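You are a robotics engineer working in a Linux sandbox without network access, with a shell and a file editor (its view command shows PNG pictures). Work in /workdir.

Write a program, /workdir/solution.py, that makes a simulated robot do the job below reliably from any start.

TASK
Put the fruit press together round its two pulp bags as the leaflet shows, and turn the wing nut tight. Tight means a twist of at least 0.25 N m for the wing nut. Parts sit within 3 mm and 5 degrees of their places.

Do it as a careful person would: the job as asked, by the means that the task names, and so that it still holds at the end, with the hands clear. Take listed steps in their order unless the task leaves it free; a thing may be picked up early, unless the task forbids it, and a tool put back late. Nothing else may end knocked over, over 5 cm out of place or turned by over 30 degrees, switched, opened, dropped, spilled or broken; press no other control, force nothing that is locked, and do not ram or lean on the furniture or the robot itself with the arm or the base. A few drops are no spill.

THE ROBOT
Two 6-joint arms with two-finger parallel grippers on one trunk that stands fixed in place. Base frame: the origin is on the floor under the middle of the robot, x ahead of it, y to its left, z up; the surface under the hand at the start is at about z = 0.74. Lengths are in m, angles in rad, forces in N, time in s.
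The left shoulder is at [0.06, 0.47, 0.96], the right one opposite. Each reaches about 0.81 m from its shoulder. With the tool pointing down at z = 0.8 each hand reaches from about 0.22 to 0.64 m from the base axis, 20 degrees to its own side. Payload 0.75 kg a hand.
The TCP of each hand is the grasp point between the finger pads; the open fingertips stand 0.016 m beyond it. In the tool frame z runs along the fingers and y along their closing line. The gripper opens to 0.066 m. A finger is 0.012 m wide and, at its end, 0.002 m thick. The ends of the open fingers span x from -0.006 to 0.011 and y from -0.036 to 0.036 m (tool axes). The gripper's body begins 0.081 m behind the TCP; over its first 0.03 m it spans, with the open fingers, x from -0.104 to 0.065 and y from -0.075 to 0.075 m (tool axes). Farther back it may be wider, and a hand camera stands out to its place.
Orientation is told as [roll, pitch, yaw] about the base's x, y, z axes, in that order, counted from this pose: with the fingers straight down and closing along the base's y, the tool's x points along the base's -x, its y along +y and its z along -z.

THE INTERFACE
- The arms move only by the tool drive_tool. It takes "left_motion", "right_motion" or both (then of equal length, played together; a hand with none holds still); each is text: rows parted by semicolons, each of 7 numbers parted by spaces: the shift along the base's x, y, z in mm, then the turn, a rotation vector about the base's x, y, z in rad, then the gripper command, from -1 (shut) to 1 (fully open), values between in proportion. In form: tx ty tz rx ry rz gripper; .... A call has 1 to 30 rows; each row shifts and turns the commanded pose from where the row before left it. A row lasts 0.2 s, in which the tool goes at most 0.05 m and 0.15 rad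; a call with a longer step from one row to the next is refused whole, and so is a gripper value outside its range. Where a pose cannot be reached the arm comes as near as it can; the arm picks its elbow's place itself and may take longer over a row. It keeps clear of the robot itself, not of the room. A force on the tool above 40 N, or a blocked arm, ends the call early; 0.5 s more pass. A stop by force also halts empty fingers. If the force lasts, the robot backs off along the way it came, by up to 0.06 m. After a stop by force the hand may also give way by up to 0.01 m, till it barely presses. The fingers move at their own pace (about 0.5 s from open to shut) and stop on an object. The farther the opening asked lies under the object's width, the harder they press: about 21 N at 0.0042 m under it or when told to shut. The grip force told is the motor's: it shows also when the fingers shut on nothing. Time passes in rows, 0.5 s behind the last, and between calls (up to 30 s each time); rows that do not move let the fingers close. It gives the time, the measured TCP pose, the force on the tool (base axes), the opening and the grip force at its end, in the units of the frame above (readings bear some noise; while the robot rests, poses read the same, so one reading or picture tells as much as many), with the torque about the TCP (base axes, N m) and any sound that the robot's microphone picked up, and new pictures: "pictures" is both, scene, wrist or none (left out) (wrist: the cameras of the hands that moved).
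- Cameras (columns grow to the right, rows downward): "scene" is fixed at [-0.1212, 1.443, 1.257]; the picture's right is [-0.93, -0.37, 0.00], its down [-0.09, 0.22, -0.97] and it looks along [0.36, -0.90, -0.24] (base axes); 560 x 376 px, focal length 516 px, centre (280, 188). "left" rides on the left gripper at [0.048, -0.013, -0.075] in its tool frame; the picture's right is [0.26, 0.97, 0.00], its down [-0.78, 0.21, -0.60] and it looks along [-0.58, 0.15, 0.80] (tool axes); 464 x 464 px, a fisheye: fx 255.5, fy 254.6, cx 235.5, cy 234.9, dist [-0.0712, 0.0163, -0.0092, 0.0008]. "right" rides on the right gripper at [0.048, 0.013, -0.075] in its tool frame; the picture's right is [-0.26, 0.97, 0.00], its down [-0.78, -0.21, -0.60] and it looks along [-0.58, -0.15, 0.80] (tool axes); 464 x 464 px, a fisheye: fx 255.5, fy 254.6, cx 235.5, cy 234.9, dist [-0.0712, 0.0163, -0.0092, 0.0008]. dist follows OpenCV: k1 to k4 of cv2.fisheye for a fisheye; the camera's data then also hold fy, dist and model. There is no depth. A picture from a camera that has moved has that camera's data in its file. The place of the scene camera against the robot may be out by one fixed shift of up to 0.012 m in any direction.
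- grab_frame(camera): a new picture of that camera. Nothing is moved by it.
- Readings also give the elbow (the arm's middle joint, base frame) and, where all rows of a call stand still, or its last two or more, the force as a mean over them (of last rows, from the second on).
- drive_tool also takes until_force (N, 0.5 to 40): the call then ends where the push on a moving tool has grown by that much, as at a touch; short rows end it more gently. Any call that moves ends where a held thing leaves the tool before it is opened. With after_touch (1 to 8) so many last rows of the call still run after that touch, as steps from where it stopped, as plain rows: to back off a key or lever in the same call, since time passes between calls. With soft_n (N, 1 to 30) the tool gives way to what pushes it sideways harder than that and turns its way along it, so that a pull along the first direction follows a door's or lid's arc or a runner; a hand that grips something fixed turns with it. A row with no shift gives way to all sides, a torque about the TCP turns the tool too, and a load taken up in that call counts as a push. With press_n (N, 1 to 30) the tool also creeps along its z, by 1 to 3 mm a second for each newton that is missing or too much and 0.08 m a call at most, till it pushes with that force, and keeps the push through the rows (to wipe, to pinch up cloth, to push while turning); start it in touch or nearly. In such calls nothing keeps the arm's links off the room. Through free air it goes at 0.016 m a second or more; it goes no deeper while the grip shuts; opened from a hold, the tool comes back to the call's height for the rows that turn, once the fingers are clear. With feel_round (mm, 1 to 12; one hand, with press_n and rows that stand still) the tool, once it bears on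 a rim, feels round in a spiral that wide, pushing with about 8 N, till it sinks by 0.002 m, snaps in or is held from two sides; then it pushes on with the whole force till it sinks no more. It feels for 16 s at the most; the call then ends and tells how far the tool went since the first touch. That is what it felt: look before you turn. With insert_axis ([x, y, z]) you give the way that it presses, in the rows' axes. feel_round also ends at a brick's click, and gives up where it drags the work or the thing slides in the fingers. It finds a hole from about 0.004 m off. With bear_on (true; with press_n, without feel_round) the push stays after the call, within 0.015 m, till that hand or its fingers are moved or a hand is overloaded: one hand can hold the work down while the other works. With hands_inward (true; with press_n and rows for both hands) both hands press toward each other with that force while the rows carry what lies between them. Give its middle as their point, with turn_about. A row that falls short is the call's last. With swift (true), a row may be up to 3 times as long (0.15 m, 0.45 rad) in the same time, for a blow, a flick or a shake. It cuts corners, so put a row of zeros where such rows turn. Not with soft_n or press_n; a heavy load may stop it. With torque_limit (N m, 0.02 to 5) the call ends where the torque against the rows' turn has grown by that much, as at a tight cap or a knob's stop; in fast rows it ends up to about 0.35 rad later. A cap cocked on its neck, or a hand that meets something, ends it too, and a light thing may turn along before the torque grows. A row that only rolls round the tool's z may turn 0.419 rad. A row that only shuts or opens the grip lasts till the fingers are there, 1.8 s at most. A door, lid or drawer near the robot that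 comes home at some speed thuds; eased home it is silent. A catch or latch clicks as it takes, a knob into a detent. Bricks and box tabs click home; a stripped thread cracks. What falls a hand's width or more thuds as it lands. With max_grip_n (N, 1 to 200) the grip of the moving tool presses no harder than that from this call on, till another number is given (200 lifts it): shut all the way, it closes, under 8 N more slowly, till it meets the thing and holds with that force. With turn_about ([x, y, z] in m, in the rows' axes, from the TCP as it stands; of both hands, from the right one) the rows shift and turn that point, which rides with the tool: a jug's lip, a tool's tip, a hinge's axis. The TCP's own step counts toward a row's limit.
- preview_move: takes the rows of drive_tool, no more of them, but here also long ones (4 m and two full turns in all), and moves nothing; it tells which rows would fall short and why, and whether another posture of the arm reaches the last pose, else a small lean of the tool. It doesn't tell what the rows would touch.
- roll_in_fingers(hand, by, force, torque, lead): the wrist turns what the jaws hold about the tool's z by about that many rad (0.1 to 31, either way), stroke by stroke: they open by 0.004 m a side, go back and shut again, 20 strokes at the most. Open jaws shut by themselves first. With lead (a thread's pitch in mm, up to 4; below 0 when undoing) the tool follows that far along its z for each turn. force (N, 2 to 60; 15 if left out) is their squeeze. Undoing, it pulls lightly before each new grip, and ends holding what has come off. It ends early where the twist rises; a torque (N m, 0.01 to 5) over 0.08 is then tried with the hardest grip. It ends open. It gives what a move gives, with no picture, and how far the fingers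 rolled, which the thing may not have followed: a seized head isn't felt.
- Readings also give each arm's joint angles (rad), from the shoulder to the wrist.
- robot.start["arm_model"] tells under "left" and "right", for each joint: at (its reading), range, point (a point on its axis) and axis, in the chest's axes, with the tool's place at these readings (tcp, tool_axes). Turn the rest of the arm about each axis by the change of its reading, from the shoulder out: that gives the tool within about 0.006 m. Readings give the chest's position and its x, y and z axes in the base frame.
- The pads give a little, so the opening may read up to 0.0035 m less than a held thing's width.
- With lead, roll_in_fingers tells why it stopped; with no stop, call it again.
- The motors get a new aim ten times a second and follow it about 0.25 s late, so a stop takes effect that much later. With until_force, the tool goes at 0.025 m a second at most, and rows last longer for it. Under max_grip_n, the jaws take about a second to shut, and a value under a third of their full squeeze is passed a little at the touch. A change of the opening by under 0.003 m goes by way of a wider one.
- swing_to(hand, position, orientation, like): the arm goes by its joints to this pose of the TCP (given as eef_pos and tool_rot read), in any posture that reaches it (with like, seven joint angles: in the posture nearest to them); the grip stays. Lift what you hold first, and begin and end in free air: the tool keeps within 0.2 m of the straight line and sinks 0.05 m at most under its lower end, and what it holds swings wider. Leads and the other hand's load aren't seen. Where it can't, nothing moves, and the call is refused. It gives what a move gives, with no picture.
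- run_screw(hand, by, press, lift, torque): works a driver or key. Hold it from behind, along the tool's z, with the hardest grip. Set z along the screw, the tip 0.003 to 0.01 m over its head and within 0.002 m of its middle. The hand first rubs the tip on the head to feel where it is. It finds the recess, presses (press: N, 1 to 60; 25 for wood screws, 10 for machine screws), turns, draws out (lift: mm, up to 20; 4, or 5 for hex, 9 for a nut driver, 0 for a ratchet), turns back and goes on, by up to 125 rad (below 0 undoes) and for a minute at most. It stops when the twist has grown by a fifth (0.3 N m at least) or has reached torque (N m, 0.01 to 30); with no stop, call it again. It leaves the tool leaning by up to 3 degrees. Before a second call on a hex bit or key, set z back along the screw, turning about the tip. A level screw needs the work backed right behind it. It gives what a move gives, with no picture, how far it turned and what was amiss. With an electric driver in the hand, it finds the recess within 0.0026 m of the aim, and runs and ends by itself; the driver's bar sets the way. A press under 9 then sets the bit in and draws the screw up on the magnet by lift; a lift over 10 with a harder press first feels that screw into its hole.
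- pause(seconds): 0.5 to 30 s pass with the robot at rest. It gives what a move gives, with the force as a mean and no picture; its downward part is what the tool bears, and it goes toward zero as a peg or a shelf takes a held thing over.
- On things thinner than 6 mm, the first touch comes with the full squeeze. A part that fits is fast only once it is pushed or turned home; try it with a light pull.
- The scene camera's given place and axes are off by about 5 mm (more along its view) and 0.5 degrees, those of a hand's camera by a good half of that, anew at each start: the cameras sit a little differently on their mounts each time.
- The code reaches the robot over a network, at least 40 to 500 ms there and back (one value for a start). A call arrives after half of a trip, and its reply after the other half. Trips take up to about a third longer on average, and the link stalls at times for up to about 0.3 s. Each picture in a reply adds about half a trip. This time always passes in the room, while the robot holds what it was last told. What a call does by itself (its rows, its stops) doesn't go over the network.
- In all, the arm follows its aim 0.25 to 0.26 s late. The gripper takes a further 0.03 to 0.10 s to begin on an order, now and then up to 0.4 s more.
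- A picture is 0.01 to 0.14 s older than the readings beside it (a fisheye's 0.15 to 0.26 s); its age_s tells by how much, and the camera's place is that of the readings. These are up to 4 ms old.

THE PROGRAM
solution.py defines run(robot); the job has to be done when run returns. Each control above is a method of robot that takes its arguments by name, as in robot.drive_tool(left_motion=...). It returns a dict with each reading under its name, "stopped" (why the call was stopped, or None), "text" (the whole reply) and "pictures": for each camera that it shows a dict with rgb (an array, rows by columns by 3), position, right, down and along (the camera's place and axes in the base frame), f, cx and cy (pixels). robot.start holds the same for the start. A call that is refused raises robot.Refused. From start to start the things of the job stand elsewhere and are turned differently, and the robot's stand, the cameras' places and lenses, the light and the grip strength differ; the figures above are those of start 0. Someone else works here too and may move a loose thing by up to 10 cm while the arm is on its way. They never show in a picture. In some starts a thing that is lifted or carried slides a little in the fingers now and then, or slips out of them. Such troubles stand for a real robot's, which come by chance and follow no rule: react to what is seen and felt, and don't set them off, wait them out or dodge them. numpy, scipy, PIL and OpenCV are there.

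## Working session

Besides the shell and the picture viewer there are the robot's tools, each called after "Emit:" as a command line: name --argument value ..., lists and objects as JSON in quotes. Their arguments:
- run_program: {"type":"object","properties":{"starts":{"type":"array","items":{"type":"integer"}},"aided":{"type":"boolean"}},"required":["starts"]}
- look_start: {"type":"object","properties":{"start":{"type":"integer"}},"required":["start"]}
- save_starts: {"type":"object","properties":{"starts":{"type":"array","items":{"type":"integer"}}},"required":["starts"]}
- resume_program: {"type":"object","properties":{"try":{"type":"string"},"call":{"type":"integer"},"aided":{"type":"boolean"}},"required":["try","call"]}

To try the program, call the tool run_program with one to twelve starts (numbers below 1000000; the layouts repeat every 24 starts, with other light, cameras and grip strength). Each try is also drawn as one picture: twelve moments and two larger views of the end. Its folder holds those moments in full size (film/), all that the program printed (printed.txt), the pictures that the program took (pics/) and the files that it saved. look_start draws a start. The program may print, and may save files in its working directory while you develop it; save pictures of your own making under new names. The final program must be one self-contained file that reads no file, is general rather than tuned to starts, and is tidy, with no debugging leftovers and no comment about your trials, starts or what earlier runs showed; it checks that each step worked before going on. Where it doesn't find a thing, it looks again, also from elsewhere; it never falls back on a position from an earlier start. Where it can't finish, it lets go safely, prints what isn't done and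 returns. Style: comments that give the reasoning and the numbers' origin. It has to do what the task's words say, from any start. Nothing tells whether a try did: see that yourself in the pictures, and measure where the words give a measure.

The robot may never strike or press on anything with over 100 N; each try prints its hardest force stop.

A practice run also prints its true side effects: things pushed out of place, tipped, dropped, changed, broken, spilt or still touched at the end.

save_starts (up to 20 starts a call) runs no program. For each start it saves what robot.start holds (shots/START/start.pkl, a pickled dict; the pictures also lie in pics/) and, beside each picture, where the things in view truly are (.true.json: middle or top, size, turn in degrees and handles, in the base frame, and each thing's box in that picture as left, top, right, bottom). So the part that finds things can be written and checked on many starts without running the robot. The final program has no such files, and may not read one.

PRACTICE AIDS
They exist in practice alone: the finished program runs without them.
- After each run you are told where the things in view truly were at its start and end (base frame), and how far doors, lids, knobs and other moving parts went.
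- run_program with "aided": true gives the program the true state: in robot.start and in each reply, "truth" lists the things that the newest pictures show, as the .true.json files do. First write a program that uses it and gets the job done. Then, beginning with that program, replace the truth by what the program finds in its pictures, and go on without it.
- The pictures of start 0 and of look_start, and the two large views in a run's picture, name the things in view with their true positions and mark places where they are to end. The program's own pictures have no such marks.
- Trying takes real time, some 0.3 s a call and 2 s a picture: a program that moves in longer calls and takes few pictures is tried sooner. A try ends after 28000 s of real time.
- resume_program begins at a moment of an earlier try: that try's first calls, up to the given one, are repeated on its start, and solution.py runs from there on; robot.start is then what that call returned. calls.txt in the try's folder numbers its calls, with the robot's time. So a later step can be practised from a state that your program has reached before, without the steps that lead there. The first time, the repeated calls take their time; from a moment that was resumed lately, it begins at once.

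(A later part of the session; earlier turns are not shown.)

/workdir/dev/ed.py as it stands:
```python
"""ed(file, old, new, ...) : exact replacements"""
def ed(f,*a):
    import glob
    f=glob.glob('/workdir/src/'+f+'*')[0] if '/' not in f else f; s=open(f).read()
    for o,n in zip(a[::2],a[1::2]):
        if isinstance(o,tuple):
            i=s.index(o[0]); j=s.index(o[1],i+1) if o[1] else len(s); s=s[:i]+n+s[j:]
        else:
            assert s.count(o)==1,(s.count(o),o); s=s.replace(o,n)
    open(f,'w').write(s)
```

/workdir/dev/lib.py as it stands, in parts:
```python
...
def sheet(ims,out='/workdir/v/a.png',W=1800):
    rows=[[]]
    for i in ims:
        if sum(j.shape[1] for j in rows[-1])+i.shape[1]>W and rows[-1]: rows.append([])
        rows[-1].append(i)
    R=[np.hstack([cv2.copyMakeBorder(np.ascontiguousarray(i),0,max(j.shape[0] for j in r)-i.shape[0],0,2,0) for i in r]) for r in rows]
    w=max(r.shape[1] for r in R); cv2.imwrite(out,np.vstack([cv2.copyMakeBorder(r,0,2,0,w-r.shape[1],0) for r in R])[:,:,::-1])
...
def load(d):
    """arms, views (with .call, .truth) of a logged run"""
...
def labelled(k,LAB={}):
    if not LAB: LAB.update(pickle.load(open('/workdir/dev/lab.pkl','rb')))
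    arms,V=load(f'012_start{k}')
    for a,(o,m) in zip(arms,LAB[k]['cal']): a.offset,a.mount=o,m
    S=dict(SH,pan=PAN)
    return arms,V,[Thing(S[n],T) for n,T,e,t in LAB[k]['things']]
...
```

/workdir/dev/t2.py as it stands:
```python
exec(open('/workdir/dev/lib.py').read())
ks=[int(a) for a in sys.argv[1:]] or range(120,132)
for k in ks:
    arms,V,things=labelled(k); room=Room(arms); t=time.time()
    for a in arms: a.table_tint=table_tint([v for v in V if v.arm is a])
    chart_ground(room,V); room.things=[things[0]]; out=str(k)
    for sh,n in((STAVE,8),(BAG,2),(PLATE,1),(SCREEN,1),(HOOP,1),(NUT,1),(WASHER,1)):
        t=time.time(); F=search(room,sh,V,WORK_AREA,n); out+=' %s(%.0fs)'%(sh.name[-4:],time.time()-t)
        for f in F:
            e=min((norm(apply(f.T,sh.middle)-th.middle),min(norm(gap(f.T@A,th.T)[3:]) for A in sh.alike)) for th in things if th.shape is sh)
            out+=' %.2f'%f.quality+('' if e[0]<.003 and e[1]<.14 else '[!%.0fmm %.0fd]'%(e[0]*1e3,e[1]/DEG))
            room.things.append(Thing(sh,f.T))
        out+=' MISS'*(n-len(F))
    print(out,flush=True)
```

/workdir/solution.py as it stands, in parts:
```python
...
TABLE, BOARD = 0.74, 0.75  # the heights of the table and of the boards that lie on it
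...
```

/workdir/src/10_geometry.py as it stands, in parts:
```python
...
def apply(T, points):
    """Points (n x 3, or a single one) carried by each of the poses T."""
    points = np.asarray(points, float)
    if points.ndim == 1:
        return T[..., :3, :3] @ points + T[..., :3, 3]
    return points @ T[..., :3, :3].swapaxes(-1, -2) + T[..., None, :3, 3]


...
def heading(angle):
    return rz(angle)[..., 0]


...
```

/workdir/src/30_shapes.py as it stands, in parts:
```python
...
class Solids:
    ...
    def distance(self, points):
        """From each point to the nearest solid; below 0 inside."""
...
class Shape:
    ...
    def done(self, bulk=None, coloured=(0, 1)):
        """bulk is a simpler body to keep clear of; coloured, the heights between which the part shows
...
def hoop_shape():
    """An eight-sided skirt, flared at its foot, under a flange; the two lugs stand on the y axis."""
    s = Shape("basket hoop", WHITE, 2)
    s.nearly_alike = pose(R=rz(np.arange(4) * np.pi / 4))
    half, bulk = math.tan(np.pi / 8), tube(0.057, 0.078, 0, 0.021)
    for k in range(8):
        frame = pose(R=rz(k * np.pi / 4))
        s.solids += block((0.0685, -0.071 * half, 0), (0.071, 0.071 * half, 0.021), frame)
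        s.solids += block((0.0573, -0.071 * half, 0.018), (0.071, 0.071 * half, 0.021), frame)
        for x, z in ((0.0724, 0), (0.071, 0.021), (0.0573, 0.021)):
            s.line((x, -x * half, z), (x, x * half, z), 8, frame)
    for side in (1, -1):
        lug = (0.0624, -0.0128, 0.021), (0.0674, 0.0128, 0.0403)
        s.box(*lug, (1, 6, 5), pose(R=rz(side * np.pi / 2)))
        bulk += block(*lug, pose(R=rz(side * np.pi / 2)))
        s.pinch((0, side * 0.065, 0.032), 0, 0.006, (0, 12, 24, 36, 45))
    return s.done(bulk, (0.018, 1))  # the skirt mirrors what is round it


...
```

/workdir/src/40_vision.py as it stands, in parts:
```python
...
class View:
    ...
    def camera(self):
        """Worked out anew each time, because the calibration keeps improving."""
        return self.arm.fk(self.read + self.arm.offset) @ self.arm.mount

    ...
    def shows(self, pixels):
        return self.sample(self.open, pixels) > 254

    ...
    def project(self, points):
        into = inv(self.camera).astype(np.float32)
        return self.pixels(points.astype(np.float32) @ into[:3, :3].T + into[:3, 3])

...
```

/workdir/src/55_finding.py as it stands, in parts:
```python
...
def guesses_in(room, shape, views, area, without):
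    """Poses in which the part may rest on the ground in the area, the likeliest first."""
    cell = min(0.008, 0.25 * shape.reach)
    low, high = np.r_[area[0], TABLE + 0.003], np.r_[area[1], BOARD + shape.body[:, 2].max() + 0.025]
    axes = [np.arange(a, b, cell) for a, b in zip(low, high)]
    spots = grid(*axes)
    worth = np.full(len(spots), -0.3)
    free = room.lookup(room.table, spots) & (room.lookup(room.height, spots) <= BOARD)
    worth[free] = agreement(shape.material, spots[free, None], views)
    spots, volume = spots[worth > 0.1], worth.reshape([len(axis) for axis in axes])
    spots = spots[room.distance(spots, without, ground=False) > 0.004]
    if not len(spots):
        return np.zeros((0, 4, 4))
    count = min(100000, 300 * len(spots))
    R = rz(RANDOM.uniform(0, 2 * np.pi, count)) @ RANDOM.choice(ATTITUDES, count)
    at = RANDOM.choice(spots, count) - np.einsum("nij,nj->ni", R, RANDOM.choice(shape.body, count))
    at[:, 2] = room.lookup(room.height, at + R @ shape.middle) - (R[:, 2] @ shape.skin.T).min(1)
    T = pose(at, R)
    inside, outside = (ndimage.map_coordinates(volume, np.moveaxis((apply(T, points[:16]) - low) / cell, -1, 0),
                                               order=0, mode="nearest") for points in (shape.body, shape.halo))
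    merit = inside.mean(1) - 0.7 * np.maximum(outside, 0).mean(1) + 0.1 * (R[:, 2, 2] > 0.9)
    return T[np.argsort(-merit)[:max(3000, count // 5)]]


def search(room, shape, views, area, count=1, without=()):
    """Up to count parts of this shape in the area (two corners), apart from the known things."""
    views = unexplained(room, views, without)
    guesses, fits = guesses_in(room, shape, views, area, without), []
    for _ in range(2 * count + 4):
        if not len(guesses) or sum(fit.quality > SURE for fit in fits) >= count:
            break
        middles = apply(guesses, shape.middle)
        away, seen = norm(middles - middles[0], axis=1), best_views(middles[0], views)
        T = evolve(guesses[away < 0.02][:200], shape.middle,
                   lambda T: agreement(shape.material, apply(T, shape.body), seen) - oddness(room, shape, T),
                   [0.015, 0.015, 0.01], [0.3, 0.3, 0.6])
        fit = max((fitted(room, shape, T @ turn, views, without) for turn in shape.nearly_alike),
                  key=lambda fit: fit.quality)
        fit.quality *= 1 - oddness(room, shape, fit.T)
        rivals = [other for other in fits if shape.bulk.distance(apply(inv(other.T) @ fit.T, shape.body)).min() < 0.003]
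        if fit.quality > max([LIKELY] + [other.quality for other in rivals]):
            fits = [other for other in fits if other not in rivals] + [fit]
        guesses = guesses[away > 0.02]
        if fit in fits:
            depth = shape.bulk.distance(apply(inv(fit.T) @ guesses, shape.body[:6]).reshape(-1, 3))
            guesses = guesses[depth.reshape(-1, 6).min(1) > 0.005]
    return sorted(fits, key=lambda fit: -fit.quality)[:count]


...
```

View /workdir/v/a.png

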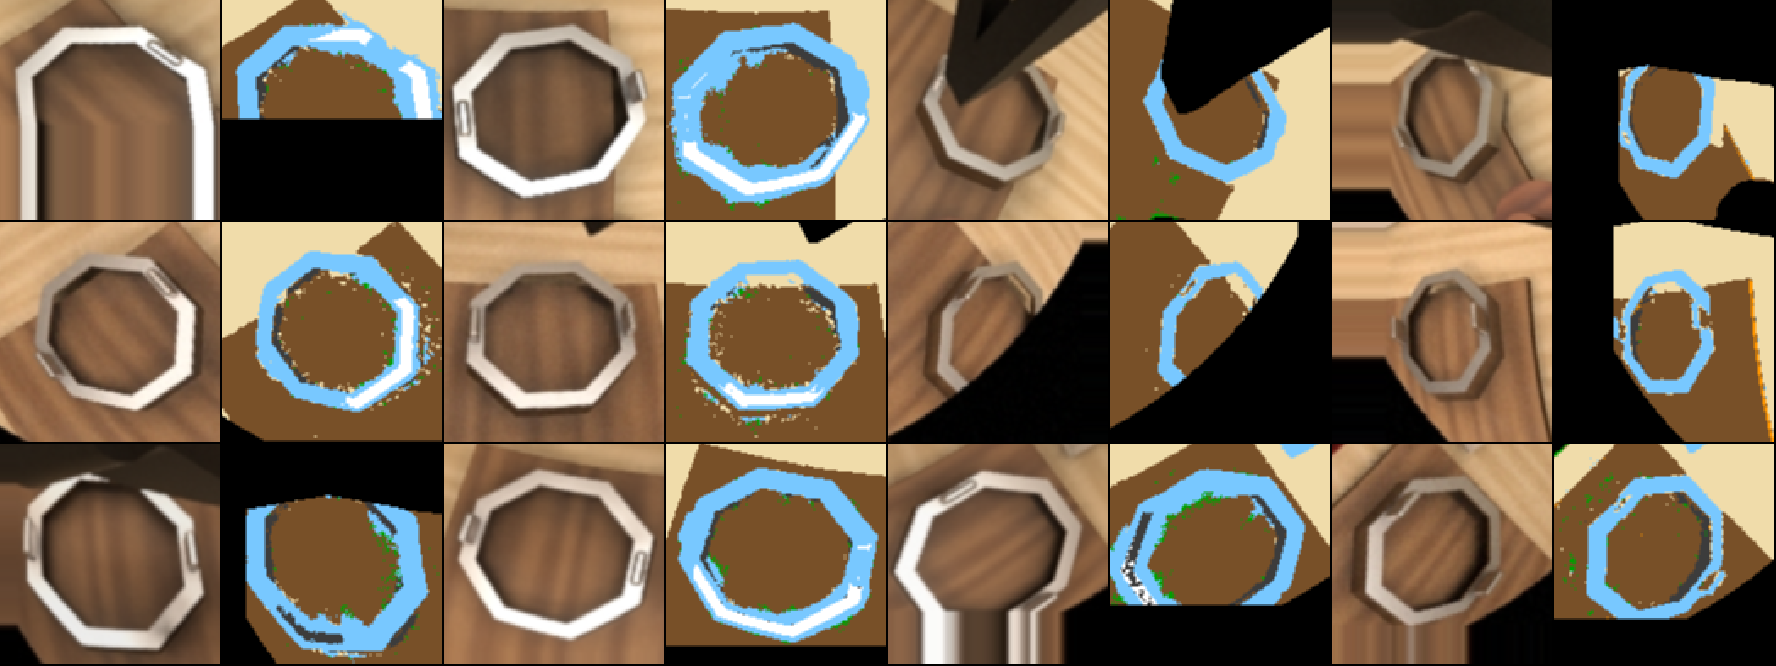

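```bash
cd /workdir && python - <<'E'
exec(open('dev/ed.py').read())
ed('55','''order=0, mode="nearest") for points''','''order=0, cval=-0.2) for points''',
"low, high = np.r_[area[0], TABLE + 0.003]","low, high = np.r_[area[0], TABLE]",
"for _ in range(2 * count + 4):","for _ in range(2 * count + 8):",
"guesses = guesses[away > 0.02]\n","guesses = guesses[away > max(0.02, 0.5 * shape.reach * (fit.quality < 0.7 * LIKELY))]\n",
"spots = spots[room.distance(spots, without, ground=False) > 0.004]","spots = spots[room.distance(spots, without, ground=False) > 0.008]")
ed('30',"s.done(bulk, (0.018, 1))  # the skirt mirrors what is round it","s.done(bulk, (0.018, 0.021))  # skirt and lugs mirror what is round them")
E
(python dev/t2.py 120 121 122 123 124 125 > v/o1.txt &  python dev/t2.py 126 127 128 129 130 131 > v/o2.txt; wait); cat v/o1.txt v/o2.txt
```

```text
120 tave(4s) 0.58 0.53 0.51[!11mm 3d] 0.49[!10mm 4d] 0.44 0.37 0.27 MISS  bag(3s) 0.64 0.40 late(1s) 0.80 reen(1s) 0.91 hoop(1s) 0.59  nut(1s) 0.56 sher(1s) 0.76
121 tave(3s) 0.67[!3mm 4d] 0.67 0.61 0.57 0.56 0.53 0.42[!4mm 2d] 0.34  bag(1s) 0.69 0.60 late(1s) 0.78 reen(1s) 0.88 hoop(1s) 0.79  nut(1s) 0.68[!4mm 2d] sher(1s) 0.72
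122 tave(3s) 0.59[!4mm 5d] 0.53 0.51 0.46 0.46 0.41[!4mm 7d] 0.28 0.25[!8mm 11d]  bag(3s) 0.64 0.49 late(1s) 0.64 reen(1s) 0.93 hoop(1s) 0.76  nut(1s) 0.79 sher(1s) 0.68[!1mm 9d]
123 tave(4s) 0.59 0.58 0.56 0.52 0.49 0.49 0.46 MISS  bag(3s) 0.60 0.29[!29mm 166d] late(1s) 0.79 reen(1s) 0.85 hoop(1s) 0.55  nut(1s) 0.76 sher(2s) 0.47
124 tave(3s) 0.64 0.54[!9mm 3d] 0.51 0.50 0.50 0.47 0.43[!4mm 2d] MISS  bag(1s) 0.65 0.53 late(1s) 0.79 reen(1s) 0.93 hoop(1s) 0.64  nut(1s) 0.67 sher(1s) 0.69
125 tave(4s) 0.65 0.63 0.59 0.57 0.52 0.49 0.45 0.42  bag(3s) 0.47 0.46 late(1s) 0.79 reen(1s) 0.93 hoop(1s) 0.69  nut(1s) 0.78 sher(1s) 0.92
126 tave(4s) 0.61 0.60 0.57 0.53 0.49 0.47 0.47 0.38  bag(3s) 0.66 0.41[!10mm 1d] late(1s) 0.72 reen(1s) 0.84 hoop(1s) 0.72  nut(1s) 0.54 sher(1s) 0.64
127 tave(4s) 0.62 0.60 0.60 0.60 0.59 0.52 0.49[!3mm 3d] 0.43  bag(1s) 0.59 0.55 late(1s) 0.83 reen(1s) 0.90 hoop(1s) 0.65  nut(1s) 0.77 sher(1s) 0.94
128 tave(4s) 0.66 0.66 0.64 0.62 0.59 0.55 0.50 0.47  bag(3s) 0.62 0.46 late(1s) 0.70 reen(1s) 0.90 hoop(1s) 0.65  nut(1s) 0.77 sher(1s) 0.91
129 tave(4s) 0.52[!4mm 2d] 0.50 0.50 0.46[!12mm 3d] 0.44 0.42 0.42[!4mm 6d] 0.38  bag(3s) 0.59 0.45 late(1s) 0.82 reen(1s) 0.92 hoop(1s) 0.66  nut(1s) 0.70 sher(1s) 0.78
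130 tave(4s) 0.62 0.54 0.45 0.44 0.42 0.34 0.33 0.28  bag(2s) 0.63 0.54 late(1s) 0.70 reen(1s) 0.89 hoop(1s) 0.88  nut(1s) 0.65 sher(1s) 0.77
131 tave(6s) 0.57 0.44 0.44 0.42 0.39 0.39 0.34 0.29  bag(3s) 0.58 0.41[!8mm 1d] late(1s) 0.73 reen(1s) 0.90 hoop(1s) 0.74  nut(1s) 0.60 sher(1s) 0.67
```

```bash
cd /workdir
cat > dev/t4.py <<'E'
exec(open('/workdir/dev/lib.py').read())
C=[]
for k in range(120,132):
    arms,V,things=labelled(k); P=things[0].T
    for v in V:
        d=v.camera[:3,3]-P[:3,3]
        if v.shows(v.project(P[:3,3])) and norm(d)<.55: C.append((d[2]/norm(d),k,v,P))
C.sort(key=lambda c:c[0]); ims=[]
for e,k,v,P in C[:8]:
    pts=apply(P,np.vstack([r*heading(np.arange(48)*np.pi/24) for r in(.08,.1)])); u=v.project(pts); lo=(v.project(P[:3,3])-[70,50]).astype(int).clip(0,None)
    im=cv2.resize((255*(v.image[lo[1]:lo[1]+110,lo[0]:lo[0]+140]/255.)**.55).astype(np.uint8),None,fx=3.3,fy=3.3,interpolation=cv2.INTER_CUBIC)
    for p in (u-lo+.5)*3.3: cv2.circle(im,tuple(p.astype(int).tolist()),1,(0,255,255),-1)
    ims.append(im[::-1,::-1])
for k in (0,4,9,13):
    st=pickle.load(open(f'/workdir/shots/{k}/start.pkl','rb')); t=[t for t in json.load(open(f'/workdir/shots/{k}/pics/000_scene.true.json'))['things'] if t['name']=='press pan'][0]; b=t['box']
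    ims.append(cv2.resize((255*(st['pictures']['scene']['rgb'][b[1]+20:b[3]+5,b[0]-3:b[2]+3]/255.)**.55).astype(np.uint8),None,fx=5,fy=5,interpolation=cv2.INTER_CUBIC))
sheet(ims,W=1900)
E
python dev/t4.py
```

```text
(no output)
```

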